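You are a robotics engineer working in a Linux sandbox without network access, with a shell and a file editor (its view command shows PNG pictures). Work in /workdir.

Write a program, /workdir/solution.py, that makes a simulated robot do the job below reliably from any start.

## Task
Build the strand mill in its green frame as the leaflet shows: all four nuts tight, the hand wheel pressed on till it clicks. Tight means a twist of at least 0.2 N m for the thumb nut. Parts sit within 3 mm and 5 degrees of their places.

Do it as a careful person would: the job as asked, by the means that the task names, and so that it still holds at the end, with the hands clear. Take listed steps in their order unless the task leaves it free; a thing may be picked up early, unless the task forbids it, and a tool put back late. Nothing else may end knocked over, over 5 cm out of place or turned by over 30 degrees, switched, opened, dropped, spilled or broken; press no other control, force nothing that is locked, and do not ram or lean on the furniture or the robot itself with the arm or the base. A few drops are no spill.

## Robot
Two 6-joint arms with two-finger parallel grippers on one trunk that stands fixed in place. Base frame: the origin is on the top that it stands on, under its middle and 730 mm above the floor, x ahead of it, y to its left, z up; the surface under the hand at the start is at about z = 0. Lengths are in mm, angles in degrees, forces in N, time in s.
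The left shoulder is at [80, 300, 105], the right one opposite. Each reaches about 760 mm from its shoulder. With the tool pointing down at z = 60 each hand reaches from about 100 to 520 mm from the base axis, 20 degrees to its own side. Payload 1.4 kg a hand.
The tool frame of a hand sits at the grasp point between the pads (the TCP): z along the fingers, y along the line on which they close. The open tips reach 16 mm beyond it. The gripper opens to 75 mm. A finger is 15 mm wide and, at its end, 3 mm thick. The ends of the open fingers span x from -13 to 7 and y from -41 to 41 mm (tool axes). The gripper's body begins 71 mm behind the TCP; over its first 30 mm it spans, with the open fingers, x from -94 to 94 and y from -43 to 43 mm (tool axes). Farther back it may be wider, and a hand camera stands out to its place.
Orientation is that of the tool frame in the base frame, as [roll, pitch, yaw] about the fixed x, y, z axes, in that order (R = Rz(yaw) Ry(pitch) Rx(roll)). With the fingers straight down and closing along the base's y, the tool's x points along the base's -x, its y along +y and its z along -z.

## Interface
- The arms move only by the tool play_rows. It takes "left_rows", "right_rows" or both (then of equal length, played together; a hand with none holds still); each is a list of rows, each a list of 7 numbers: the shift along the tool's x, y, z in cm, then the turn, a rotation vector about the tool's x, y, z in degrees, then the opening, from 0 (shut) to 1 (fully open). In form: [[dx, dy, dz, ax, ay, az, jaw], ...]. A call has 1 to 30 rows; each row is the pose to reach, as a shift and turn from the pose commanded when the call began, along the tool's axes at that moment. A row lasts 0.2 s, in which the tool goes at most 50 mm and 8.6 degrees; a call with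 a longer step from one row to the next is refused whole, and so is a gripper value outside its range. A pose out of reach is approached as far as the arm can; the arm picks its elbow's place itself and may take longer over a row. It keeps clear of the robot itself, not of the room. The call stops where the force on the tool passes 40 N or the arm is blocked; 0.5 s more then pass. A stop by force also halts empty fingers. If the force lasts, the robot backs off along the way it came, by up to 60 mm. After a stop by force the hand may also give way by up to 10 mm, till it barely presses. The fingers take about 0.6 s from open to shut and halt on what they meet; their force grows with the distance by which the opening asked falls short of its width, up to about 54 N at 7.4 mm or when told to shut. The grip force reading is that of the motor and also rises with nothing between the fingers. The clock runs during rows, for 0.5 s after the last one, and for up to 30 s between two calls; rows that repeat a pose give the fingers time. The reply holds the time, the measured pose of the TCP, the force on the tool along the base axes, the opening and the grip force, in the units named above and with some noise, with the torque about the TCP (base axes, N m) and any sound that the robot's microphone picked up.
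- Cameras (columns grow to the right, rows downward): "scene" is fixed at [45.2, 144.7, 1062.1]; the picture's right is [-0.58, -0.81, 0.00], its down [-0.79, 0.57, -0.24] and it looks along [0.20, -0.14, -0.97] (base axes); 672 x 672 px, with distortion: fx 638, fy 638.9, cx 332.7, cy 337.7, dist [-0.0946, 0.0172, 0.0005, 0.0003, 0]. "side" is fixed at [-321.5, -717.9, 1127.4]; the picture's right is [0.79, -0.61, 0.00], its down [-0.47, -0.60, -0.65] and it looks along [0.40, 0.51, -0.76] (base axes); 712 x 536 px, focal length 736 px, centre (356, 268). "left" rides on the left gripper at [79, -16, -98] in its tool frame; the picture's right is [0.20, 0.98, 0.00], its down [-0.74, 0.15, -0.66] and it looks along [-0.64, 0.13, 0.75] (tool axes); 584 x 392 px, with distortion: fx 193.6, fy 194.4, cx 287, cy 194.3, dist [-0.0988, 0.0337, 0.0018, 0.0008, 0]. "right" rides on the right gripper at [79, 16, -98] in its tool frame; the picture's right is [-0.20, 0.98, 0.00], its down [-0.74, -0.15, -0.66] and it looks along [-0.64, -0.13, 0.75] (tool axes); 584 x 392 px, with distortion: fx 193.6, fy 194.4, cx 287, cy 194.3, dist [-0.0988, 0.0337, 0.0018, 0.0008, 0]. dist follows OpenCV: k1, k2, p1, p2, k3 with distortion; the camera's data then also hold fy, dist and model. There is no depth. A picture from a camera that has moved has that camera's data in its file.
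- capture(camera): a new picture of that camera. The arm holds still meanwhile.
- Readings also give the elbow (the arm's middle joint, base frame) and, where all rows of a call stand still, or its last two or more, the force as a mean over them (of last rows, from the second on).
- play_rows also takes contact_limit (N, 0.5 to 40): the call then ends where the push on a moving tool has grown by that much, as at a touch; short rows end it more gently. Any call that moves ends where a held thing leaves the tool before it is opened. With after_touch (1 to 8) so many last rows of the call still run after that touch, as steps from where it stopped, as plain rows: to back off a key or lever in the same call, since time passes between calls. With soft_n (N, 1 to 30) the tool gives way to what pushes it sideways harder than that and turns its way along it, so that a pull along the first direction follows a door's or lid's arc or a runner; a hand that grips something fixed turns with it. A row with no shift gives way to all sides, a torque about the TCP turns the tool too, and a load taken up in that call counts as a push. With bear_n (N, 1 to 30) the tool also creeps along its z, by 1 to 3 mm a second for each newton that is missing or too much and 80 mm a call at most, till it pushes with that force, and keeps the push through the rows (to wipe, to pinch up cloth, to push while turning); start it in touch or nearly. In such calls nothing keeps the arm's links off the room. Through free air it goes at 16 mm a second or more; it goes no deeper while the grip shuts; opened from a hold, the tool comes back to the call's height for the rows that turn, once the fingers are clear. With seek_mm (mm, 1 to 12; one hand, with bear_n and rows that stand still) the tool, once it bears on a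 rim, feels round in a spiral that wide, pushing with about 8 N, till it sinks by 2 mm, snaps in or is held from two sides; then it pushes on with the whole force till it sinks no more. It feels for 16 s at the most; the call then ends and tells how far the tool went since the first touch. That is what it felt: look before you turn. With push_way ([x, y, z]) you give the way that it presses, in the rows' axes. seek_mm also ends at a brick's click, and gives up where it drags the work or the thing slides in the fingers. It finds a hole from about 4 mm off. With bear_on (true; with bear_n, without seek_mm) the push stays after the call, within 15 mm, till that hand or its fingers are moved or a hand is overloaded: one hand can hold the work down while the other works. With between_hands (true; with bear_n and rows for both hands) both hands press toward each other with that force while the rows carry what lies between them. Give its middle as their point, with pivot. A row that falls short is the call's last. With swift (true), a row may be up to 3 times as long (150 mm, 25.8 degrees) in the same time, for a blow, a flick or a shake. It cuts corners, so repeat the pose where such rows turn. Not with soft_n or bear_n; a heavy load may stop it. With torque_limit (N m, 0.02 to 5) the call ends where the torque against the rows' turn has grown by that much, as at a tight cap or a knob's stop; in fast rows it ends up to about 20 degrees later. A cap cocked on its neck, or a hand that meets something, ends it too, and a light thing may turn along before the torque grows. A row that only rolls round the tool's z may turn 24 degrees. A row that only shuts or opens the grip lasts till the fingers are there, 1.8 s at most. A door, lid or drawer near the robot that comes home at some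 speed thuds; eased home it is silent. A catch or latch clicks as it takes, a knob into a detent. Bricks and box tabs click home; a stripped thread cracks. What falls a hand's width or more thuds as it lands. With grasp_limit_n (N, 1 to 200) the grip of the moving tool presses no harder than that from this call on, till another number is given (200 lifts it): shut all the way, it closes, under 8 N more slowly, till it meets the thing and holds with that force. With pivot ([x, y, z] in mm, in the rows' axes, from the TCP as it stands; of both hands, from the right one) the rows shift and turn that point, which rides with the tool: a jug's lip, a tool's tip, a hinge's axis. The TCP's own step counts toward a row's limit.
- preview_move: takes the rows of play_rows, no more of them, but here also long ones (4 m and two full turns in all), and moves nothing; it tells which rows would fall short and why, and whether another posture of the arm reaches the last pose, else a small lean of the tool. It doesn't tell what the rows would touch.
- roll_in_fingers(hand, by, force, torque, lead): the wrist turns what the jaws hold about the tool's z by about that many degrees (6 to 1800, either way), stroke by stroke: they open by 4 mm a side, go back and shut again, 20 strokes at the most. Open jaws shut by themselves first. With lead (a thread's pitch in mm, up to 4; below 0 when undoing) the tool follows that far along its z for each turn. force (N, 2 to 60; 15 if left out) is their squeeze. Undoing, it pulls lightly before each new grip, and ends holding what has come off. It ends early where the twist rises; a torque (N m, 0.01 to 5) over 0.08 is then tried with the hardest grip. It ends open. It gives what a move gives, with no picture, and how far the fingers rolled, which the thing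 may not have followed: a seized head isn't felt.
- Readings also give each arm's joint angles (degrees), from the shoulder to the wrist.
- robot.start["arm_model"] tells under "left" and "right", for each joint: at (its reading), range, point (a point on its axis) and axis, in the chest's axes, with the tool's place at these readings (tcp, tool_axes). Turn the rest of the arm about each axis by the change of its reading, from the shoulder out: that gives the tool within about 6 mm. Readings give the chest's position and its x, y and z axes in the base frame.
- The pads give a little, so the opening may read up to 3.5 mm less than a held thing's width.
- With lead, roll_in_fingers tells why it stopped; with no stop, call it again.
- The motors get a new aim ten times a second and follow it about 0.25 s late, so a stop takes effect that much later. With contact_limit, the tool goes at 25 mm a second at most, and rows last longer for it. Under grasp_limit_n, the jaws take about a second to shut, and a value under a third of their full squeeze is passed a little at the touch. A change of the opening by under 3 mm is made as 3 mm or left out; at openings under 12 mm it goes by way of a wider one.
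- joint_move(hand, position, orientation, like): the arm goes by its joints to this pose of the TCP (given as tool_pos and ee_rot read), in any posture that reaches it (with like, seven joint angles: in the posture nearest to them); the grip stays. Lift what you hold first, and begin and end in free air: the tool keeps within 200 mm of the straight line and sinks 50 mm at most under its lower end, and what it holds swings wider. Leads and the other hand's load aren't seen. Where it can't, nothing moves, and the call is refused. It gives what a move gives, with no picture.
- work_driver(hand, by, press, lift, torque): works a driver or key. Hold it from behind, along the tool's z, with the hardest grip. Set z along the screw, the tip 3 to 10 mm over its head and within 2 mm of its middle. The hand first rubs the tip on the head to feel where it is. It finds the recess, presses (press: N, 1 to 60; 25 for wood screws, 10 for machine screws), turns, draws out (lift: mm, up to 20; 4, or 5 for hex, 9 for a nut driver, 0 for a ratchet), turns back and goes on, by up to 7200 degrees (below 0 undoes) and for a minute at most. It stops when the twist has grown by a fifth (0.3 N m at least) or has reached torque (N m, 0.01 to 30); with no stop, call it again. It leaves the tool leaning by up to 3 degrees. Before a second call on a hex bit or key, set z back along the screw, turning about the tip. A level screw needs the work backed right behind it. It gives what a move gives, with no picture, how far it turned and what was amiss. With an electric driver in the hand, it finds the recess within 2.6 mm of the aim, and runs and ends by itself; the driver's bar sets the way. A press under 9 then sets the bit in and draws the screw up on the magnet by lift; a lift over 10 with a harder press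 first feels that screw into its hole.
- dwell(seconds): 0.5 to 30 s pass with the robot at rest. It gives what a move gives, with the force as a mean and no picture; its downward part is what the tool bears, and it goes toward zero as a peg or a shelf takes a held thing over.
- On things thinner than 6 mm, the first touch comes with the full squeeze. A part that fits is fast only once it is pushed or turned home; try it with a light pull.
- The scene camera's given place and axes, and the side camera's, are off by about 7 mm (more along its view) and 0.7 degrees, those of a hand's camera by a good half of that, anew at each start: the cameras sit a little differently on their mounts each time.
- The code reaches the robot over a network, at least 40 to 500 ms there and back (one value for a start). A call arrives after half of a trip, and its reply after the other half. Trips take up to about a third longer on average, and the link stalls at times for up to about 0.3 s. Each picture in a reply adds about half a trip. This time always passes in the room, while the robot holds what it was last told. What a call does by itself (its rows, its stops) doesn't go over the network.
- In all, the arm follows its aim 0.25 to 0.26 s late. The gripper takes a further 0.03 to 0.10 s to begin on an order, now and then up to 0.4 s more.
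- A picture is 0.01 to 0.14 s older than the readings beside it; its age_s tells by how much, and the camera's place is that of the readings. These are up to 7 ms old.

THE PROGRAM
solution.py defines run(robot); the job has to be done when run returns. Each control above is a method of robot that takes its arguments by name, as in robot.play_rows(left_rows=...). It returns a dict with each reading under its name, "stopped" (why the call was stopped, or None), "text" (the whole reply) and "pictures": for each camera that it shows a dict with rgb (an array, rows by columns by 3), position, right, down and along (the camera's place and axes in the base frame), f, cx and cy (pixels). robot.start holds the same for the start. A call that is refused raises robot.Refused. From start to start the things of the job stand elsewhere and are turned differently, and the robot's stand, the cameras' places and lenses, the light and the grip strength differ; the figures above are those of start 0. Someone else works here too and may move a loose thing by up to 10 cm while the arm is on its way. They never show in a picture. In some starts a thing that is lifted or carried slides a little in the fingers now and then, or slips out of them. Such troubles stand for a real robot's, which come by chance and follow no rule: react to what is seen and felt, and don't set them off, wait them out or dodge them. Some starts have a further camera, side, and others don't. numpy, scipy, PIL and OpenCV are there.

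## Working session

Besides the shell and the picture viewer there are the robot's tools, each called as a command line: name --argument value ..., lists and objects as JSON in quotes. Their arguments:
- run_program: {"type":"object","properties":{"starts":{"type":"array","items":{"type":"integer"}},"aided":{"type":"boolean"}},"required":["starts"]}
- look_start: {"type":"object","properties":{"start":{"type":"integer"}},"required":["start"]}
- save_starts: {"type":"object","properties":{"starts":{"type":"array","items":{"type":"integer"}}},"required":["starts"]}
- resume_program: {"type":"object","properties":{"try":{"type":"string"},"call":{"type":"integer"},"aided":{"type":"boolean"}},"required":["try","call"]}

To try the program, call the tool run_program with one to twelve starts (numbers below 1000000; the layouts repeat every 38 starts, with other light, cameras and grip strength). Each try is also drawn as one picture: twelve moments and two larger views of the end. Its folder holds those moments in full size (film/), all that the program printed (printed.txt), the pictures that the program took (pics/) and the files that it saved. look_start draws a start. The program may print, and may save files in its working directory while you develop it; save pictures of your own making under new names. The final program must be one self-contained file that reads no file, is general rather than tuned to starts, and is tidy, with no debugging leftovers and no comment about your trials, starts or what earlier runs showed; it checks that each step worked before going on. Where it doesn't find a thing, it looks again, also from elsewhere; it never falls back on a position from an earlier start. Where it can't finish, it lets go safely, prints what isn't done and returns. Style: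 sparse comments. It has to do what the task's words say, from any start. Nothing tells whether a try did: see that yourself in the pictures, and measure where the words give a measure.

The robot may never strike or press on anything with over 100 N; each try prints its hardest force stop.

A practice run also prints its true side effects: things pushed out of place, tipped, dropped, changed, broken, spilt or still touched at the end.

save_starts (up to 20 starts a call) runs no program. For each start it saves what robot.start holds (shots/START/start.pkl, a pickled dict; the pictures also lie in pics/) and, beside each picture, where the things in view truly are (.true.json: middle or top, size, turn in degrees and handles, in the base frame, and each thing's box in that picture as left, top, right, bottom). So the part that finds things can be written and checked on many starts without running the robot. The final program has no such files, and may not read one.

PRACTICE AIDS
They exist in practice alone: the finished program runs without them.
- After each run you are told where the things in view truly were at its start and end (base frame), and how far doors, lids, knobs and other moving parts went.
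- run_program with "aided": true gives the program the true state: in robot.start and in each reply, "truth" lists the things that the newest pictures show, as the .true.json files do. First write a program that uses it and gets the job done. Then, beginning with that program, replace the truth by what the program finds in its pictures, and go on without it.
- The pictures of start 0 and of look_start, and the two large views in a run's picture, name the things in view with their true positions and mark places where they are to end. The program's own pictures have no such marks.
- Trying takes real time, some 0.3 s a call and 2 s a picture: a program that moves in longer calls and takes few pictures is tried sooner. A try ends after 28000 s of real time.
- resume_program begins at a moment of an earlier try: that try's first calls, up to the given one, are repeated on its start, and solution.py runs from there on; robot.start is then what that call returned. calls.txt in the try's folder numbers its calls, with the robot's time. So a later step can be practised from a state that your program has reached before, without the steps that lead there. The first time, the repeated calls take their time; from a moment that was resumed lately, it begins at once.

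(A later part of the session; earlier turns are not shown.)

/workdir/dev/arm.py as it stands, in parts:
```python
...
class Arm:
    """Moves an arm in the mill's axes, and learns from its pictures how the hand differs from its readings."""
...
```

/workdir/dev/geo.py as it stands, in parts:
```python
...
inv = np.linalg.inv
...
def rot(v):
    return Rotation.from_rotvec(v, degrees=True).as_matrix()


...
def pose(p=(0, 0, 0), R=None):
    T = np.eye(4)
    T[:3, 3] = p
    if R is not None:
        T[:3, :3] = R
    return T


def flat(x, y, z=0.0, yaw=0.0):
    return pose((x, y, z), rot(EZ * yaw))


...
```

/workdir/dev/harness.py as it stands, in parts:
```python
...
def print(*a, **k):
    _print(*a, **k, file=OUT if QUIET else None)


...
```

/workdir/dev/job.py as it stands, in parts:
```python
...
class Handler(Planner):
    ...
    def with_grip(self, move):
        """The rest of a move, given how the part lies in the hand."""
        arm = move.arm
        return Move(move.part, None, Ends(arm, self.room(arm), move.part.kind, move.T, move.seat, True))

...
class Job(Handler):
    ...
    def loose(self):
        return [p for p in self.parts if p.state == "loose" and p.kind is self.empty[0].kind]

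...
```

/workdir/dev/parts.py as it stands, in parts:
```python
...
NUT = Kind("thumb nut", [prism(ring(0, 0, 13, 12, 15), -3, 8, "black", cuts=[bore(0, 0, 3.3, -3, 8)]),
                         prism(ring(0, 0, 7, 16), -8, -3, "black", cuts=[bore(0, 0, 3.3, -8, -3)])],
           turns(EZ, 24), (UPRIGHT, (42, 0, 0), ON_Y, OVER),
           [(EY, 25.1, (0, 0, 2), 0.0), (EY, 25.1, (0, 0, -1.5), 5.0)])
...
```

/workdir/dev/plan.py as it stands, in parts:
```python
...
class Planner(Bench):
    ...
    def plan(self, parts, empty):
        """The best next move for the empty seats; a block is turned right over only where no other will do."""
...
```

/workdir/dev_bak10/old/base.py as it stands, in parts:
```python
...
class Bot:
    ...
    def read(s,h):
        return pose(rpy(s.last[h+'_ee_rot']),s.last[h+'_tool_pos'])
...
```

View /workdir/m1.png

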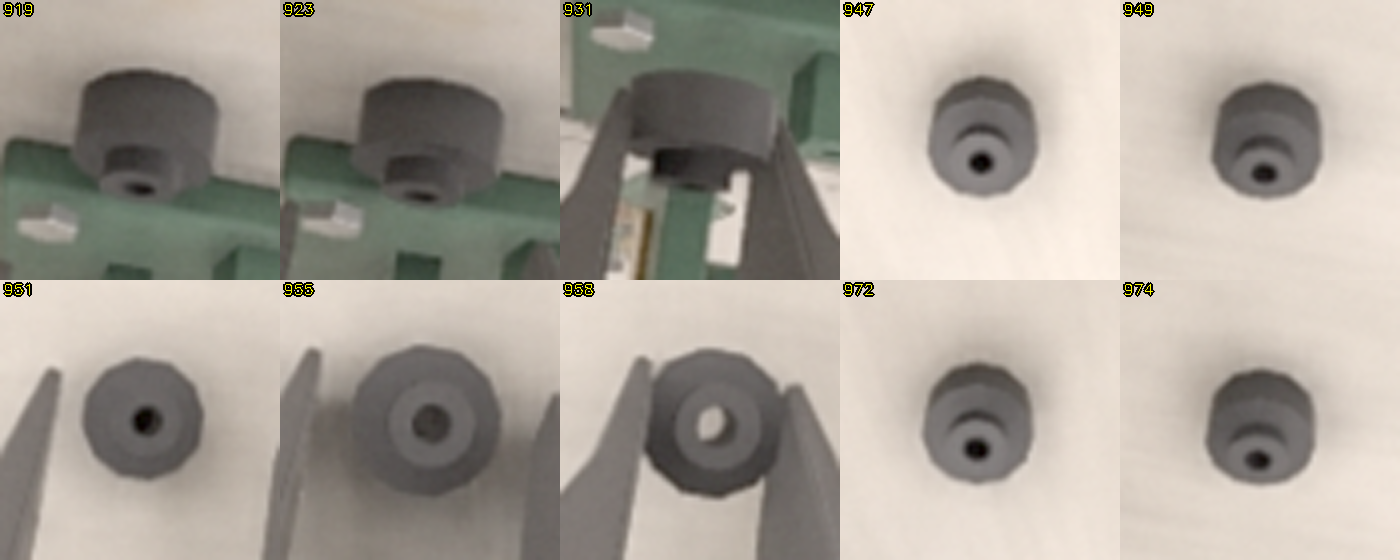

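```bash
cd /workdir/dev; cat lib.py; cat > u1.py <<'E'
exec(open('/workdir/dev/lib.py').read())
Arm.allows=lambda *a:True
R=Run(51,307);job=R.job(870)
job.empty=[s for s in job.steps[6] if not s.part]
part=job.loose()[0]
print(part.T[:3,3],[s.name for s in job.empty])
def tilt(T): return np.degrees(np.arccos(T[2,2]))
for shifts in (0,1,2,5):
  for xy in ((-150,45),(-200,150)):
    for k,rest in list(enumerate(NUT.rests))[1:]:
        part.T=flat(*xy,0,30)@rest;part.shifts=shifts
        t=time.time();m=job.plan([part],job.empty)
        if m.cost<np.inf: print(shifts,xy,'from',round(tilt(rest)),'cost %.0f'%m.cost,m.arm.name,m.seat,'T %.0f rest %.0f'%(tilt(m.T),tilt(m.rest)),'hand %.0f -> %.0f'%(180-tilt(part.T@m.grasp),180-tilt(m.T@inv(m.grip))),'%.1fs'%(time.time()-t))
        else: print(shifts,xy,k,'inf')
E
python3 u1.py
```

```text
for _f in ['geo','see','parts','chain','room','find','arm','bench','plan','job','harness','dbg']:
    exec(compile(open(f'/workdir/dev/{_f}.py').read(),_f,'exec'))
[ -95.86 -195.2     8.  ] ['back left thumb nut']
0 (-150, 45) from 42 cost 6 left <__main__.Seat object at 0x7feb171cb8c0> T 0 rest 0 hand 11 -> 38 0.3s
0 (-150, 45) from 90 cost 23 left None T 90 rest 90 hand 0 -> 0 1.3s
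0 (-150, 45) from 180 cost 78 left None T 90 rest 90 hand 34 -> 45 9.2s
0 (-200, 150) from 42 cost 4 left <__main__.Seat object at 0x7feb171cb8c0> T 0 rest 0 hand 12 -> 30 0.1s
0 (-200, 150) from 90 cost 11 left <__main__.Seat object at 0x7feb171cb8c0> T 0 rest 0 hand 15 -> 75 0.1s
0 (-200, 150) from 180 cost 78 left None T 90 rest 90 hand 34 -> 45 7.0s
1 (-150, 45) from 42 cost 6 left <__main__.Seat object at 0x7feb171cb8c0> T 0 rest 0 hand 11 -> 38 0.2s
1 (-150, 45) from 90 cost 23 left None T 90 rest 90 hand 0 -> 0 1.2s
1 (-150, 45) from 180 cost 78 left None T 90 rest 90 hand 34 -> 45 9.1s
1 (-200, 150) from 42 cost 4 left <__main__.Seat object at 0x7feb171cb8c0> T 0 rest 0 hand 12 -> 30 0.1s
1 (-200, 150) from 90 cost 11 left <__main__.Seat object at 0x7feb171cb8c0> T 0 rest 0 hand 15 -> 75 0.1s
1 (-200, 150) from 180 cost 78 left None T 90 rest 90 hand 34 -> 45 7.0s
2 (-150, 45) from 42 cost 6 left <__main__.Seat object at 0x7feb171cb8c0> T 0 rest 0 hand 11 -> 38 0.2s
2 (-150, 45) from 90 cost 23 left None T 90 rest 90 hand 0 -> 0 1.3s
2 (-150, 45) from 180 cost 78 left None T 90 rest 90 hand 34 -> 45 8.9s
2 (-200, 150) from 42 cost 4 left <__main__.Seat object at 0x7feb171cb8c0> T 0 rest 0 hand 12 -> 30 0.1s
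2 (-200, 150) from 90 cost 11 left <__main__.Seat object at 0x7feb171cb8c0> T 0 rest 0 hand 15 -> 75 0.1s
2 (-200, 150) from 180 cost 78 left None T 90 rest 90 hand 34 -> 45 6.8s
5 (-150, 45) from 42 cost 6 left <__main__.Seat object at 0x7feb171cb8c0> T 0 rest 0 hand 11 -> 38 0.2s
5 (-150, 45) from 90 cost 23 left None T 90 rest 90 hand 0 -> 0 1.3s
5 (-150, 45) from 180 cost 78 left None T 90 rest 90 hand 34 -> 45 8.8s
5 (-200, 150) from 42 cost 4 left <__main__.Seat object at 0x7feb171cb8c0> T 0 rest 0 hand 12 -> 30 0.1s
5 (-200, 150) from 90 cost 11 left <__main__.Seat object at 0x7feb171cb8c0> T 0 rest 0 hand 15 -> 75 0.1s
5 (-200, 150) from 180 cost 78 left None T 90 rest 90 hand 34 -> 45 6.9s
```

```bash
cd /workdir/runs/050_start307/pics; ls | grep png | sort -n | awk -F_ '$1>380 && $1<700' | tr '\n' ' '; ls | grep scene.png | sort -n | tr '\n' ' '
```

```text
382_left.png 385_left.png 395_left.png 397_left.png 399_left.png 403_left.png 408_left.png 411_left.png 416_left.png 421_left.png 432_left.png 434_left.png 436_left.png 439_left.png 442_left.png 445_left.png 451_left.png 454_left.png 463_left.png 479_left.png 498_left.png 500_left.png 504_left.png 507_left.png 512_left.png 515_left.png 525_left.png 532_left.png 608_left.png 621_left.png 634_left.png 636_left.png 640_left.png 645_scene.png 647_left.png 649_left.png 659_left.png 675_left.png 678_left.png 682_left.png 685_left.png 692_left.png 696_left.png 000_scene.png 007_scene.png 046_scene.png 645_scene.png 1509_scene.png 
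```

```bash
cd /workdir/dev; cat harness.py build.py; for f in x2 x3 x4 x5 x6 x7; do echo "== $f"; head -12 $f.py; done
```

```text
# ================================================================ DEV HARNESS
import pickle, io, time, traceback, base64, zlib
np.set_printoptions(precision=2, suppress=True, linewidth=200)
LOG, NOTES = [], []
INJECT = []


def _named():
    out = {}
    for n, v in globals().items():
        if isinstance(v, (Kind, type)) and getattr(v, '__module__', None) == Kind.__module__ or n in ('FRAME', 'CRADLE', 'RACK', 'STAND', 'LEAFLET'):
            out[n] = v
        if isinstance(v, Kind):
            out[n + '.solids'] = v.solids
    for k, h in enumerate(HOLDERS):
        out['H%d' % k] = h
    return out


def freeze(obj):
    names = {id(v): n for n, v in _named().items()}
    class P(pickle.Pickler):
        def persistent_id(s, o):
            if isinstance(o, Logged): return 'robot'
            if isinstance(o, Shot) and o is not getattr(obj, 'overhead', None): return 'none'
            if isinstance(o, Shot): return ('shot', cv2.imencode('.jpg', np.uint8(np.clip(o.rgb * 128, 0, 255)), [cv2.IMWRITE_JPEG_QUALITY, 93])[1], np.packbits(o.hidden), {k: v for k, v in o.__dict__.items() if k in ('T', 'focal', 'centre', 'dist', 'size')})
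            return names.get(id(o))
    f = io.BytesIO(); P(f).dump(obj); return zlib.compress(f.getvalue(), 1)


def thaw(data, robot=None):
    names = _named(); names['robot'] = robot; names['none'] = None
    class U(pickle.Unpickler):
        def persistent_load(s, n):
            if isinstance(n, str): return names[n]
            o = Shot.__new__(Shot); o.__dict__.update(n[3]); o.rgb = np.float32(cv2.imdecode(n[1], -1)) / 128
            o.hidden = np.unpackbits(n[2])[:o.rgb[..., 0].size].reshape(o.rgb.shape[:2]) > 0
            return o
    return U(io.BytesIO(zlib.decompress(data) if data[:1] == b'x' else data)).load()


class Logged:
    def __init__(s, robot, first=0):
        s.r, s.start, s.Refused, s.n = robot, robot.start, robot.Refused, first
        LOG.append((first, 'start', {}, s.slim(robot.start)))

    def slim(s, r):
        r = dict(r)
        r['pictures'] = {c: dict(p, rgb=cv2.imencode('.png', np.asarray(p['rgb']))[1]) for c, p in r['pictures'].items()}
        return r

    def inject(s, k):
        key = [a for a in k if a.endswith('_rows')][0]
        rows = np.array(k[key])
        if rows[-1, 6] > 0 or 'torque_limit' in k or np.abs(rows[:, :6]).max() < 0.8: return
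        if INJECT[0] >= len(rows):
            INJECT[0] -= len(rows); return
        at = INJECT.pop(0); keep = INJECT[:]; INJECT.clear()
        gap = [l[3] for l in LOG if key[:-5] + '_finger_gap' in l[3]][-1][key[:-5] + '_finger_gap']
        rows = np.vstack([rows, [rows[-1]] * 3])[:min(at + 3, 27)]; at = len(rows) - 3
        rows[at:, 6] = min(1, (gap + 9) / 75)
        rows = np.vstack([rows, [rows[-1]] * 3])
        s.play_rows(**{key: rows.tolist()})
        r = s.play_rows(**{key: [[0] * 7] * 3})
        say('injected slip', s.n, 'gap', r[key[:-5] + '_finger_gap'], r[key[:-5] + '_tool_pos'])
        INJECT[:] = keep
        return dict(r, stopped='injected: the held thing left the tool')

    def __getattr__(s, name):
        def call(**k):
            if name == 'play_rows' and INJECT:
                r = s.inject(k)
                if r: return r
            s.n += 1
            r = getattr(s.r, name)(**k)
            LOG.append((s.n, name, k, s.slim(r)))
            if r.get('stopped'): (print if 'torque_limit' in k else say)('!stopped', s.n, r['stopped'][:100])
            if r.get('heard'): say('!sound', s.n, r['heard'])
            return r
        return call


CHECK = {}


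def mark(job, tag):
    CHECK[job.robot.n] = tag, freeze(job)
    print('#', job.robot.n, tag, 't=%.0f' % max(a.reply['time_s'] for a in job.arms))


def NOTE(tag, shot, fit):
    o = fit.outline
    if len(o.points) and hasattr(o, 'trust'):
        NOTES.append((getattr(shot, 'n', LOG[-1][0]), tag, shot.pixels(carry(fit.T, o.points)).astype(np.float32), o.trust.astype(np.float16), o.miss(shot, fit.T).astype(np.float16), fit.T))


def TRUE(job, arm, name, near, shoot=True):
    """true pose of the named thing nearest to a mill point, in mill axes"""
    if shoot: arm.look()
    ts = LOG[-1][3].get('truth') or []
    for r in [LOG[-1][3]] + [l[3] for l in LOG]:
        for t in r.get('truth') or []:
            if 'frame' in t['name']: job.__dict__.setdefault('_frame', t)
    best = None
    F = job.__dict__.get('_F')
    if F is None: return None
    for t in ts:
        if name in t['name']:
            p = carry(inv(F), t['centre'])
            if best is None or norm(p - near) < norm(best[0] - near): best = p, t['yaw'], t['tilt'], {k: v for k, v in t.items() if k not in ('name', 'centre', 'size', 'yaw', 'tilt', 'foot_top_z', 'box')}
    return best


_run = globals().get('run')


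_print = print
OUT = io.StringIO()


def print(*a, **k):
    _print(*a, **k, file=OUT if QUIET else None)


QUIET = False


def say(*a):
    print('>>', *a)
    if QUIET: _print(*a)


def run(robot):
    global QUIET
    QUIET = True
    t0 = time.process_time()
    robot = Logged(robot, RESUME[0] if RESUME else 0)
    try:
        if RESUME:
            job = thaw(zlib.decompress(base64.b64decode(RESUME[1])), robot)
            experiment(job)
        elif 'experiment' in globals():
            experiment(Job(robot))
        else:
            _run(robot)
    except Exception:
        print(traceback.format_exc()); say(robot.n, traceback.format_exc()[-260:])
    say('calls', robot.n, 'cpu %.0f' % (time.process_time() - t0))
    open('out.txt', 'w').write(OUT.getvalue())
    pickle.dump((LOG, NOTES, CHECK), open('log.pkl', 'wb'))
"""build.py [final] [exp.py] [run start call]"""
import sys,re,pickle,glob,base64,zlib
MODS=['geo','see','parts','chain','room','find','arm','bench','plan','job']
a=sys.argv[1:]
src=''.join(open(f'/workdir/dev/{m}.py').read() for m in MODS)
if a[:1]==['final']:
    src='\n'.join(l for l in src.split('\n') if not l.rstrip().endswith('#D'))
else:
    src+=open('/workdir/dev/harness.py').read()
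    if a and a[0].endswith('.py'): src+='\n'+open(a.pop(0)).read()
    res=None
    if a:
        run,st,call=a
        ck=pickle.load(open(glob.glob(f'/workdir/runs/{int(run):03d}_start{st}*/log.pkl')[0],'rb'))[2][int(call)]
        print('resume at',ck[0]);res=(int(call),base64.b64encode(zlib.compress(ck[1])).decode())
    src+=f'\nRESUME = {res!r}\n'
compile(src,'s','exec');open('/workdir/solution.py','w').write(src);print(src.count('\n'),'lines')
== x2
def experiment(job):
    job.steps = job.steps[:1]
    try:
        job.build()
    except Trouble as t:
        say('GAVE UP',t)
== x3
def experiment(job):
    job.survey()
    job.empty=job.steps[6]
    if NUT in job.missing(): job.search(NUT)
    nuts=sorted([p for p in job.parts if p.kind is NUT],key=lambda p:p.T[0,3])
    for part in nuts[:1]+nuts[-1:]+[p for p in job.parts if p.kind is BRASS][:1]+[p for p in job.parts if p.kind is WHEEL]:
        try:
            job.squeeze=3
            job.inspect(job.nearest_arm(part.T[:3,3]),part)
            if not part.seen_by: job.inspect(job.arms[0],part)
            c,*push=job.nudge(part);say('nudge',part.kind.name,part.T[:3,3],c)
            if push:
== x4
def things(job):
    return LOG[-1][3].get('truth') or []
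def experiment(job):
    job.survey()
    rng=np.random.default_rng(int(abs(job.arms[0].origin[0,3])*100))
    WORD={BRASS:'brass',SPACER:'spacer',STEEL:'steel',RED:'red',BAR:'clamp',NUT:'nut',WHEEL:'wheel',GUIDE:'guide'}
    job.use(None);job.from_above(62);mark(job,'ref')
    for k in (8,5,5,7,3,1,6,6,0,2):
        step=job.steps[k];kind=step[0].kind
        INJECT[:]=[int(rng.choice([2,3,5,7,9,11,14,17,21,26,32]))]
        before=[t['centre'] for l in LOG for t in l[3].get('truth') or [] if WORD[kind] in t['name']]
        try:
== x5
def experiment(job):
    job.find_mill()
    rng=np.random.default_rng(1)
    arm=job.arms[1]
    mid=np.array([0,-10,-10,-30,0,0.])
    arm.follow([mid])
    out=[]
    while len(out)<900:
        p=np.array([rng.uniform(-40,220),rng.uniform(-420,100),rng.uniform(10,140) if rng.random()<.8 else rng.uniform(10,350)])
        if min(norm(p[:2]-(60,-300)),norm(p[:2]))>215 or min(norm(p[:2]-(60,-300)),norm(p[:2]))<60: continue
        R=rot(np.r_[rng.normal(0,22,2),0])@rot(EZ*rng.uniform(0,360))@DOWN
        T=pose(p,R)
== x6
def peck(job,arm,seat,T,limit,wig):
    for height in seat.mouth - np.arange(-1, 15, 2.5):
        lag = job.press(arm, seat, T, height)
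        behind = lag @ seat.way
        if height>seat.mouth: first=-lag
        if seat.mouth - height - behind > (3.3 if seat.kind is NUT else 6): return 1,first
        if behind > limit and height < seat.mouth: break
    if wig:
        goal=seat.out(T,height)@inv(arm.grip)
        ring_=[shifted(goal,wig*(np.cos(a)*EX+np.sin(a)*np.cross(seat.way,EX))) for a in np.radians(np.arange(0,721,60))]+[goal]
        arm.run(arm.solve(np.array(ring_+[goal]))+arm.trim)
        lag=job.press(arm,seat,T,height-1)
== x7
import re
def experiment(job):
    job.clear_view()
    rng=np.random.default_rng(2)
    arm=job.arms[1]
    mid=np.array([0,-10,-10,-30,0,0.])
    arm.follow([mid])
    out=[]
    def ask(qs,gap):
        poses=arm.base@chain(qs)[:,6]
        rows=np.c_[untwist(inv(arm.aim)@poses)*(0.1,0.1,0.1,1,1,1),np.full(len(qs),gap/75)]
        try: return job.robot.r.preview_move(right_rows=rows.tolist())['text']
```

```bash
cd /workdir/dev; cat arm.py
```

```text
# ---------------------------------------------------------------- one arm

class Trouble(Exception):
    """A step did not go as it should."""


class Barred(Trouble):
    """The robot would not take the arm all the way."""


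class Arm:
    """Moves an arm in the mill's axes, and learns from its pictures how the hand differs from its readings."""

    # Doubt in: the foot, the hand on its flange, what is left over nearby; per joint offset, sag, gain and play.
    DOUBT = np.array([(16, 16, 6, 0.8, 0.8, 1.5), (1.5, 1.5, 1.5, 0.4, 0.4, 0.7), (0.5, 0.5, 0.5, 0.15, 0.15, 0.15),
                      (1, 2, 2, 2, 2, 2), (0, 0.25, 0.3, 0.4, 1.5, 0), (0.2, 1, 0.4, 0.4, 1, 0.2),
                      (0.04, 0.02, 0.02, 0.02, 0.04, 0.02)], float).ravel()
    USUAL = np.array([0, 10, 0, -30, 0, 0.0])

    def __init__(self, robot, name):
        self.robot, self.name, self.side = robot, name, 1 if name == "left" else -1
        x, y, _ = np.add(robot.start["arm_model"][name]["point"][0], robot.start["chest position"])
        self.base = self.origin = flat(x, y)
        self.x, self.P = np.zeros(42), np.diag(self.DOUBT ** 2)
        self.x[[36, 40]] = -0.07
        self.q, self.play, self.trim = None, np.zeros(6), np.zeros(6)
        self.part = self.grip = self.width = self.refuge = self.trying = None
        self.sounds, self.snags = [], []
        self.parked = np.array([62.0 * self.side, -5, -25, -19, 0, 0])
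        self.note(robot.start)
        self.aim, self.jaw, self.adrift = self.read, self.gap, False
        shot = Shot(robot.start["pictures"][name])
        self.lens = self.listed_lens = inv(self.read) @ shot.T
        self.find_fingers(shot)

    def find_fingers(self, shot):
        T, doubt = inv(self.listed_lens), adjoint(self.listed_lens) @ spread(4, 0.4)
        fingers = [s for side in (-1, 1) for s in placed(FINGERS[side][:3], pose(EY * side * self.gap / 2))]
        scene = [(fingers, T), ([box((-94, 4), pm(60), (-101, -60), "finger")], T)]
        fit = Fit(shot, scene, 0, doubt, (16, 10, 6, 4, 3, 2, 2))
        print(self.name, 'fingers %.2f' % fit.score, inv(fit.T)[:3, 3] - self.listed_lens[:3, 3])  #D
        if fit.score > 0.3:
            self.lens = inv(fit.T)

    def note(self, reply):
        self.reply, self.gap = reply, reply[self.name + "_finger_gap"]
        self.force = np.array(reply.get(self.name + "_mean force", reply[self.name + "_ft_force"]), float)
        self.sounds += [reply["heard"]] if reply.get("heard") else []
        self.torque = np.array(reply[self.name + "_wrist_torque"], float)
        turned = Rotation.from_euler("xyz", reply[self.name + "_ee_rot"], degrees=True).as_matrix()
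        self.moved_to(pose(reply[self.name + "_tool_pos"], turned))

    def moved_to(self, read):
        q = joints(inv(self.base) @ read)
        if self.q is not None:
            step = q - self.q
            self.play = np.clip(self.play + np.sign(step) * np.maximum(np.abs(step) - 0.06, 0) / 0.08, -1, 1)
            keep = np.ones(42)
            keep[12:18] = np.exp(-norm(step) / 25)
            self.x *= keep
            self.P = self.P * np.outer(keep, keep) + np.diag((1 - keep ** 2) * self.DOUBT ** 2)
        self.read, self.q = read, q

    def bend(self, q, x):
        """What to add to read joint angles."""
        offset, sag, gain, play = np.moveaxis(x[..., 18:].reshape(*x.shape[:-1], 4, 6), -2, 0)
        torque = gravity(q, self.part.kind.mass if self.part else 0) - (0, 8, 5.5, 0.3, 0, 0)
        return offset + sag * torque + gain * np.radians(q - self.USUAL) + play * self.play

    def tool_for(self, x):
        return self.origin @ twist(x[..., :6]) @ chain(self.q + self.bend(self.q, x))[..., 6, :, :] @ twist(
            x[..., 6:12] + x[..., 12:18])

    @property
    def tool(self):
        return self.tool_for(self.x)

    @property
    def foot(self):
        return self.origin @ twist(self.x[:6])

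    @property
    def aimed(self):
        return joints(inv(self.base) @ self.aim)

    def solve(self, tools, rough=False):
        """The readings at which the hand would truly be in these poses."""
        true = joints(inv(self.foot) @ tools @ inv(twist(self.x[6:12] + self.x[12:18])))
        if rough:
            return true - self.x[18:24] - self.x[30:36] * np.radians(true - self.USUAL)
        return true - self.bend(true - self.bend(true, self.x), self.x)

    def body(self, parked=False):
        links = self.foot @ chain(self.parked if parked else joints(inv(self.foot) @ self.tool))
        return [(LIMBS[k], links[k]) for k in range(5)] + hand_scene(links[6], self.gap) + [(WRIST, links[6])]

    def rows(self, poses, jaws):
        steps = untwist(inv(self.aim) @ poses) * (0.1, 0.1, 0.1, 1, 1, 1)
        return {self.name + "_rows": np.c_[steps, np.clip(np.broadcast_to(jaws, len(steps)) / 75, 0, 1)].tolist()}

    def run(self, qs, jaws=None, **options):
        """Plays one row for each set of joint angles."""
        jaws = np.full(len(qs), self.jaw) if jaws is None else jaws
        poses = self.base @ chain(qs)[:, 6]
        for k in range(0, len(poses), 30):
            moves = np.abs(untwist(inv(self.aim) @ poses[k:k + 30])).max() > 0.05
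            try:
                self.note(self.robot.play_rows(**self.rows(poses[k:k + 30], jaws[k:k + 30]), **options))
            except self.robot.Refused as refusal:
                raise Trouble(f"the {self.name} arm refused a move: {refusal}") from refusal
            self.aim, self.jaw = poses[k:k + 30][-1], jaws[k:k + 30][-1]
            stopped = self.reply["stopped"]
            if stopped:
                self.aim, self.trim, self.adrift = self.read, np.zeros(6), True
                if "torque_limit" in options and "torque" in stopped:
                    return True
                raise Trouble(f"the {self.name} arm {stopped}")
            if any("out of reach" in key for key in self.reply):
                self.adrift = True
                if moves:
                    self.aim_here()
                    raise Barred(f"the {self.name} arm fell short")
            if self.part and self.jaw == 0 and not self.holds():
                raise Trouble(f"the {self.part.kind.name} slipped out")
        return False

    def aim_here(self):
        """Makes the pose where the hand is the commanded one; after a stop that is known only roughly."""
        self.aim, self.trim, self.adrift = self.read, np.zeros(6), True
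        turn = Rotation.from_matrix(self.aim[:3, :3]).as_euler("xyz", degrees=True)
        with contextlib.suppress(self.robot.Refused):
            self.note(self.robot.joint_move(hand=self.name, position=self.aim[:3, 3].tolist(),
                                            orientation=turn.tolist(), like=self.reply[self.name + "_joint angles"]))
            self.adrift = False

    def follow(self, qs, pace=42, **options):
        """Goes along a line of joint angles at so many mm a row, and more gently near its ends."""
        qs = np.vstack([self.aimed, np.clip(qs, LOWEST - (0, 20, 10, 0, 0, 0) + 0.3, HIGHEST - 0.3)])
        qs = np.vstack([qs[0]] + [np.linspace(a, b, int(np.abs(b - a).max()) + 2)[1:] for a, b in zip(qs, qs[1:])])
        tools = chain(qs)[:, 6]
        steps = untwist(inv(tools[:-1]) @ tools[1:])
        length, angle = norm(steps[:, :3], axis=1), norm(steps[:, 3:], axis=1)
        gone = np.cumsum(length + angle)
        speed = np.minimum(pace, 6 + 0.7 * np.minimum(gone, gone[-1] - gone))
        clock = np.r_[0, np.cumsum(np.maximum(length / speed, angle / np.minimum(8, speed / 2)) + 1e-6)]
        ticks = np.linspace(0, clock[-1], int(clock[-1]) + 2)[1:]
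        rows = np.column_stack([np.interp(ticks, clock, column) for column in qs.T])
        return self.run(np.vstack([rows, rows[-1]]), **options)

    def slide(self, goal, pace=20, **options):
        """Moves the hand straight to a pose."""
        start = self.tool
        step = untwist(inv(start) @ goal)
        shares = np.linspace(0, 1, int(norm(step) / 8) + 2)[1:, None]
        return self.follow(self.solve(start @ twist(step * shares)) + self.trim, pace, **options)

    def reach(self, goal, within=1.0, tries=4, pace=20):
        """Slides to a pose and makes up for what the joints lack; gives what is left."""
        for k in range(tries):
            try:
                self.slide(goal, pace)
            except Barred:
                say('barred', self.robot.n, untwist(inv(goal) @ self.tool))  #D
                return untwist(inv(goal) @ self.tool)
            miss = untwist(inv(goal) @ self.tool)
            if max(norm(miss[:3]), norm(miss[3:]) * 0.7) < within or k == tries - 1:
                return miss
            self.trim = np.clip(self.trim + 0.7 / (1 + k / 2) * (self.solve(goal) - self.q), -3, 3)

    def set_jaw(self, gap, rows=2, **options):
        return self.run(np.tile(self.aimed, (rows, 1)), np.full(rows, float(gap)), **options)

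    def own_room(self, q, gap):
        """How far the hand stays from where the robot may bar it, and from where it is sure to: round each foot and
        round its own upper arm."""
        links, span = chain(q), 2 * abs(self.base[1, 3])
        points = np.array([(0, 1, 7), (0, -1, 7), (78, -20 * self.side, -136), (-29, 0, -67)])
        points = carry(links[..., 6, :, :], points + np.multiply.outer(gap, np.outer((0.5, -0.5, 0, 0), EY)))
        upper = carry(inv(links[..., 1, :, :]), points)
        points[..., 1] = (points[..., 1] + span / 2) % span - span / 2
        rods = ((upper, EZ * 9, EZ * 264, 11), (points, EZ * 0, EZ * 116, 0), (points, (0, -85, 23), (0, 85, 23), 18))
        radii = np.array([71, 71, 82, 129])
        arm, *feet = [(norm(p - np.clip(p, lo, hi), axis=-1) + thin - radii).min(-1) for p, lo, hi, thin in rods]
        return [np.minimum(arm, np.minimum(*feet) + doubt) for doubt in (0, 22)]

    def allows(self, tools, gap, spare=0):
        """Whether the robot would take the hand through these poses, with so many mm to spare on all sides."""
        if self.own_room(self.solve(tools, rough=True), gap)[0].min() > 25:
            return True
        ways = (EX, EY, -EX, -EY) if spare else (EX,)
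        tools = np.array([shifted(T, spare * way) for T in tools for way in ways])
        qs = self.solve(tools[::-1 - len(tools) // 22][::-1])
        arch = np.outer(np.sin(np.arange(1, 9) / 2.9), (0, -25, 0, 0, 0, 0))
        lead = np.linspace(self.aimed, qs[0], 9)[1:] + arch
        try:
            text = self.robot.preview_move(**self.rows(self.base @ chain(np.vstack([lead, qs]))[:, 6], gap))["text"]
        except self.robot.Refused:
            say('preview refused', traceback.format_exc()[-150:])  #D
            return True
        short = re.search(r"fall short: row ([\d, ]+)", text)
        return not short or int(short[1].split(",")[-1]) <= len(lead)

    def qualms(self, tools):
        """A cost for poses near those that have given trouble."""
        return sum(12 * (norm(tools[..., :3, 3] - snag[:3, 3], axis=-1) < 25)
                   * ramp((tools[..., :3, :3] * snag[:3, :3]).sum((-1, -2)), 2.7, 3) for snag in self.snags)

    def bearing(self, point):
        x, y, _ = point - self.foot[:3, 3]
        return np.degrees(np.arctan2(y, x))

    def is_parked(self):
        return np.abs(self.q - self.parked).max() < 10

    def holds(self):
        return self.gap > min(self.width - 4.5, self.width / 2)

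    def back_out(self):
        """Draws the hand back, the way it went in, to where it last was free."""
        if self.refuge:
            point, way = self.refuge
            depth = (self.tool[:3, 3] - point) @ way
            if depth > 2:
                self.slide(shifted(self.tool, -way * depth), 10)

    def look(self):
        shot = Shot(self.robot.capture(camera=self.name)["pictures"][self.name])
        self.moved_to(shot.T @ inv(self.listed_lens))
        shot.T = self.tool @ self.lens
        return shot

    def in_view(self, held=True):
        """What of the hand, and in it, the camera sees."""
        T = inv(self.lens)
        return hand_scene(T, self.gap) + ([(self.part.kind.solids, T @ self.grip)] if self.part and held else [])

    def sight(self, shot, solids, T, others, searches, free=np.zeros((6, 1)), least=0.3):
        """Fits a thing, free to have the given twists, and learns from it; the fit gets the thing's pose.
        The searches, each a first guess and its reaches, are tried till one is convincing."""
        def seen(x, at):
            return inv(self.tool_for(x) @ self.lens) @ at

        expected = seen(self.x, T)
        H = untwist(inv(expected) @ seen(self.x + 0.01 * np.eye(42), T)).T / 0.01
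        noise = spread(0.25, 0.08) ** 2
        S = H @ self.P @ H.T + free @ free.T + noise
        fit = None
        for start, reaches in searches:
            new = Fit(shot, [(solids, expected if start is None else start)] + list(others), 0,
                      np.linalg.cholesky(S), reaches, expected)
            if fit is not None: print('   rival %.2f n%.0f s%.1f / %.2f n%.0f s%.1f' % (fit.score, fit.count, fit.surprise, new.score, new.count, new.surprise), untwist(inv(fit.T) @ new.T))  #D
            if fit is None or new.surprise < 9 and (new.count > 1.15 * fit.count or fit.surprise >= 9):
                fit = new
            if fit.score > 0.55 and fit.surprise < 9:
                break
        fit.place = shot.T @ fit.T
        fit.good = fit.score > (least / 2.5 if fit.agree > 0.6 else least) and fit.count > 12 and fit.surprise < 9
        if fit.good:
            pull, x = np.zeros(6), self.x
            for _ in range(3):
                fit.place = T @ twist(free @ free.T @ pull)
                pull += np.linalg.solve(S, untwist(inv(seen(x, fit.place)) @ fit.T) - noise @ pull)
                x = self.x + self.P @ H.T @ pull
            info = fit.info * min(1, 80 / fit.count)
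            gain = self.P @ H.T
            self.x, self.P = x, self.P - gain @ info @ inv(np.eye(6) + S @ info) @ gain.T
            self.P = (self.P + self.P.T) / 2
            shot.T = self.tool @ self.lens
        return fit
```

```bash
cd /workdir/dev; cat > u2.py <<'E'
exec(open('/workdir/dev/lib.py').read())
Arm.allows=lambda *a:True
R=Run(51,307);job=R.job(870)
job.empty=[s for s in job.steps[6] if not s.part]
part=job.loose()[0]
def tilt(T): return np.degrees(np.arccos(T[2,2]))
part.T=flat(-150,45,0,30)@NUT.rests[3]
m=job.plan([part],job.empty)
print(m.cost,m.T,m.grip,m.grasp,tilt(m.T@inv(m.grip)))
arm=m.arm;arm.part=part;part.state='held';arm.width=m.width
rng=np.random.default_rng(0)
for d in [(0,0,0,0,0,0),(1,0,0,0,0,0),(-1,0,0,0,0,0),(0,0,1,0,0,0),(0,0,-1,0,0,0),(0,0,0,0,2,0),(0,0,0,0,-2,0),(0,0,0,2,0,0),(0,0,0,0,0,2)]:
    arm.grip=pose(np.array(d[:3],float))@pose(m.grip[:3,3],rot(np.array(d[3:],float))@m.grip[:3,:3])
    w=job.with_grip(m);print(d,'%.1f'%w.cost)
E
python3 u2.py; cat chain.py | sed -n 1,100p
```

```text
77.90790500539583 [[  -0.      0.      1.   -128.89]
 [  -0.87   -0.5    -0.    158.58]
 [   0.5    -0.87    0.     12.56]
 [   0.      0.      0.      1.  ]] [[-0.35  0.61 -0.71 -1.06]
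 [-0.87 -0.5   0.    0.  ]
 [-0.35  0.61  0.71 11.06]
 [ 0.    0.    0.    1.  ]] [[-0.41 -0.87 -0.28  2.65]
 [ 0.72 -0.5   0.48 -4.59]
 [-0.56  0.    0.83 -9.76]
 [ 0.    0.    0.    1.  ]] 135.0
(0, 0, 0, 0, 0, 0) 3.9
(1, 0, 0, 0, 0, 0) 3.4
(-1, 0, 0, 0, 0, 0) 4.6
(0, 0, 1, 0, 0, 0) 3.4
(0, 0, -1, 0, 0, 0) 4.6
(0, 0, 0, 0, 2, 0) 8.5
(0, 0, 0, 0, -2, 0) 3.7
(0, 0, 0, 2, 0, 0) 4.4
(0, 0, 0, 0, 0, 2) 4.4

# ---------------------------------------------------------------- the arm's geometry, from the foot of its first axis

LINKS = ((0, 0, 0), (20, 0, 105), (0, 0, 264), (245.05, 0, 59.9), (0, 0, -74), (0, 0, 0))
AXES = (2, 1, 1, 1, 0, 2)
FLANGE = pose((-44, 0, -166.3), DOWN)
LOWEST = np.array([-140, -55, -62, -178, -88, -118])
HIGHEST = np.array([140, 118, 85, -2, 88, 118])
STIFFNESS = np.array([2.5, 3.5, 3.5, 0.22, 0.165, 0.165])  # N m a degree
MASSES = ((1, (0, 0, 132), 1.4), (2, (122, 0, 30), 1.0), (3, (0, 0, -37), 0.45), (4, (0, 0, -20), 0.4),
          (5, (0, 0, -66), 0.7))


def chain(q):
    """Poses of the six links and the tool, for any array of joint angles."""
    q = np.radians(q)
    T, out = np.eye(4), []
    for j, (link, axis) in enumerate(zip(LINKS, AXES)):
        step = np.tile(pose(link), q.shape[:-1] + (1, 1))
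        a, b = (axis + 1) % 3, (axis + 2) % 3
        step[..., a, a] = step[..., b, b] = np.cos(q[..., j])
        step[..., b, a] = np.sin(q[..., j])
        step[..., a, b] = -step[..., b, a]
        T = T @ step
        out.append(T)
    return np.stack(out + [T @ FLANGE], -3)


def joints(T):
    """Joint angles for any array of tool poses; beyond reach the elbow's angle is out of its range."""
    wrist = T @ inv(FLANGE)
    x, y, z = (wrist[..., k, 3] for k in range(3))
    swing = np.arctan2(y, x)
    c, s = np.cos(swing)[..., None], np.sin(swing)[..., None]
    ahead, side = c * wrist[..., 0, :3] + s * wrist[..., 1, :3], c * wrist[..., 1, :3] - s * wrist[..., 0, :3]
    pitch = np.arctan2(ahead[..., 2], wrist[..., 2, 2])
    pitch = np.where(pitch > 2, pitch - 2 * np.pi, pitch)
    r = np.hypot(x, y) - LINKS[4][2] * np.sin(pitch) - LINKS[1][0]
    h = z - LINKS[4][2] * np.cos(pitch) - LINKS[1][2]
    upper, fore = LINKS[2][2], norm(LINKS[3])
    bend = np.arccos(np.clip((r * r + h * h - upper ** 2 - fore ** 2) / (2 * upper * fore), -1, 1))
    shoulder = np.arctan2(r, h) - np.arctan2(fore * np.sin(bend), upper + fore * np.cos(bend))
    elbow = bend - np.arctan2(LINKS[3][0], LINKS[3][2])
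    tilt, roll = -np.arcsin(np.clip(side[..., 2], -1, 1)), np.arctan2(side[..., 0], side[..., 1])
    return np.degrees(np.stack([swing, shoulder, elbow, pitch - shoulder - elbow, tilt, roll], -1))


def leeway(q):
    return np.minimum(q - LOWEST, HIGHEST - q).min(-1)


def levers(q, way):
    """Torque on each joint, in N m, for each newton that the hand pushes along a way (in the foot's axes)."""
    links = chain(q)
    axes = np.stack([links[..., j, :3, axis] for j, axis in enumerate(AXES)], -2)
    return np.cross(axes, links[..., 6:, :3, 3] - links[..., :6, :3, 3]) @ way / 1000


def gravity(q, load):
    """Torque of the arm's weight and its load on each joint, in N m."""
    links = chain(q)
    torque = np.zeros(np.shape(q))
    for link, at, mass in MASSES + ((6, (0, 0, 0), load),):
        centre = links[..., link, :3, :] @ (*at, 1)
        for j in range(min(link + 1, 6)):
            moment = np.cross(centre - links[..., j, :3, 3], -0.00981 * mass * EZ)
            torque[..., j] += (moment * links[..., j, :3, AXES[j]]).sum(-1)
    return torque


def finger_shape(side):
    levels = [[(6.3, 0, 16.6), (-6.4, 0, 16.6), (5.3, 3.4, 16.6), (-5.4, 3.4, 16.6)]]
    for z, front, back, ridge, thick in ((-3, 8.2, -27, 0.8, 9.5), (-25, 4.2, -46.5, 3.9, 15.7),
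                                         (-52, 4.7, -75, 2.6, 28.4), (-66, 4.7, -90, 2.6, 32)):
        y = 0.063 * (15 - z)
        levels.append([(front, y, z), (back, y, z), (ridge, thick, z), (back + 3, y + 3, z)])
    return [Solid(np.array(a + b) * (1, side, 1), "finger") for a, b in zip(levels, levels[1:])]


FINGERS = {side: finger_shape(side) for side in (-1, 1)}
PALM = [box((-94, 5), pm(45), (-101, -65), "finger")]
WRIST = [prism(ring(-44, 0, 31, 8), -135, -101, "finger"), box((-15, 80), pm(14), (-134, -114), "finger"),
         box((70, 100), pm(30), (-124, -88), "finger")]
SIGHT_LINE = [Solid([(x, y, z) for x, w, z in ((75, 16, -92), (20, 3, -10), (19, 3, -12)) for y in pm(w)], "finger")]
LIMBS = ([prism(ring(5, 0, 50, 8), 0, 140, "finger")],
         [box(pm(34), pm(42), (-30, 298), "finger")],
         [box((-35, 90), pm(45), (-35, 95), "finger"), box((90, 280), pm(36), (25, 95), "finger")],
         [box((-35, 92), pm(36), (-108, 0), "finger")],
         [box(pm(34), pm(34), (-40, 34), "finger")])
FOOT = [box(pm(38), pm(102), (0, 12), "finger"), box(pm(40), pm(42), (0, 70), "finger")]
MAST = [prism(ring(0, 0, 50, 12), 0, 65, "finger"), prism(ring(0, 0, 36, 8), 65, 120, "finger"),
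        Solid([(x + dx, y, z) for x, y in ring(0, 0, 28, 8) for dx, z in ((5, 100), (-160, 560))], "finger")]


def hand_scene(T, gap):
    return [(FINGERS[side], T @ pose(EY * side * gap / 2)) for side in (-1, 1)] + [(PALM, T)]
```

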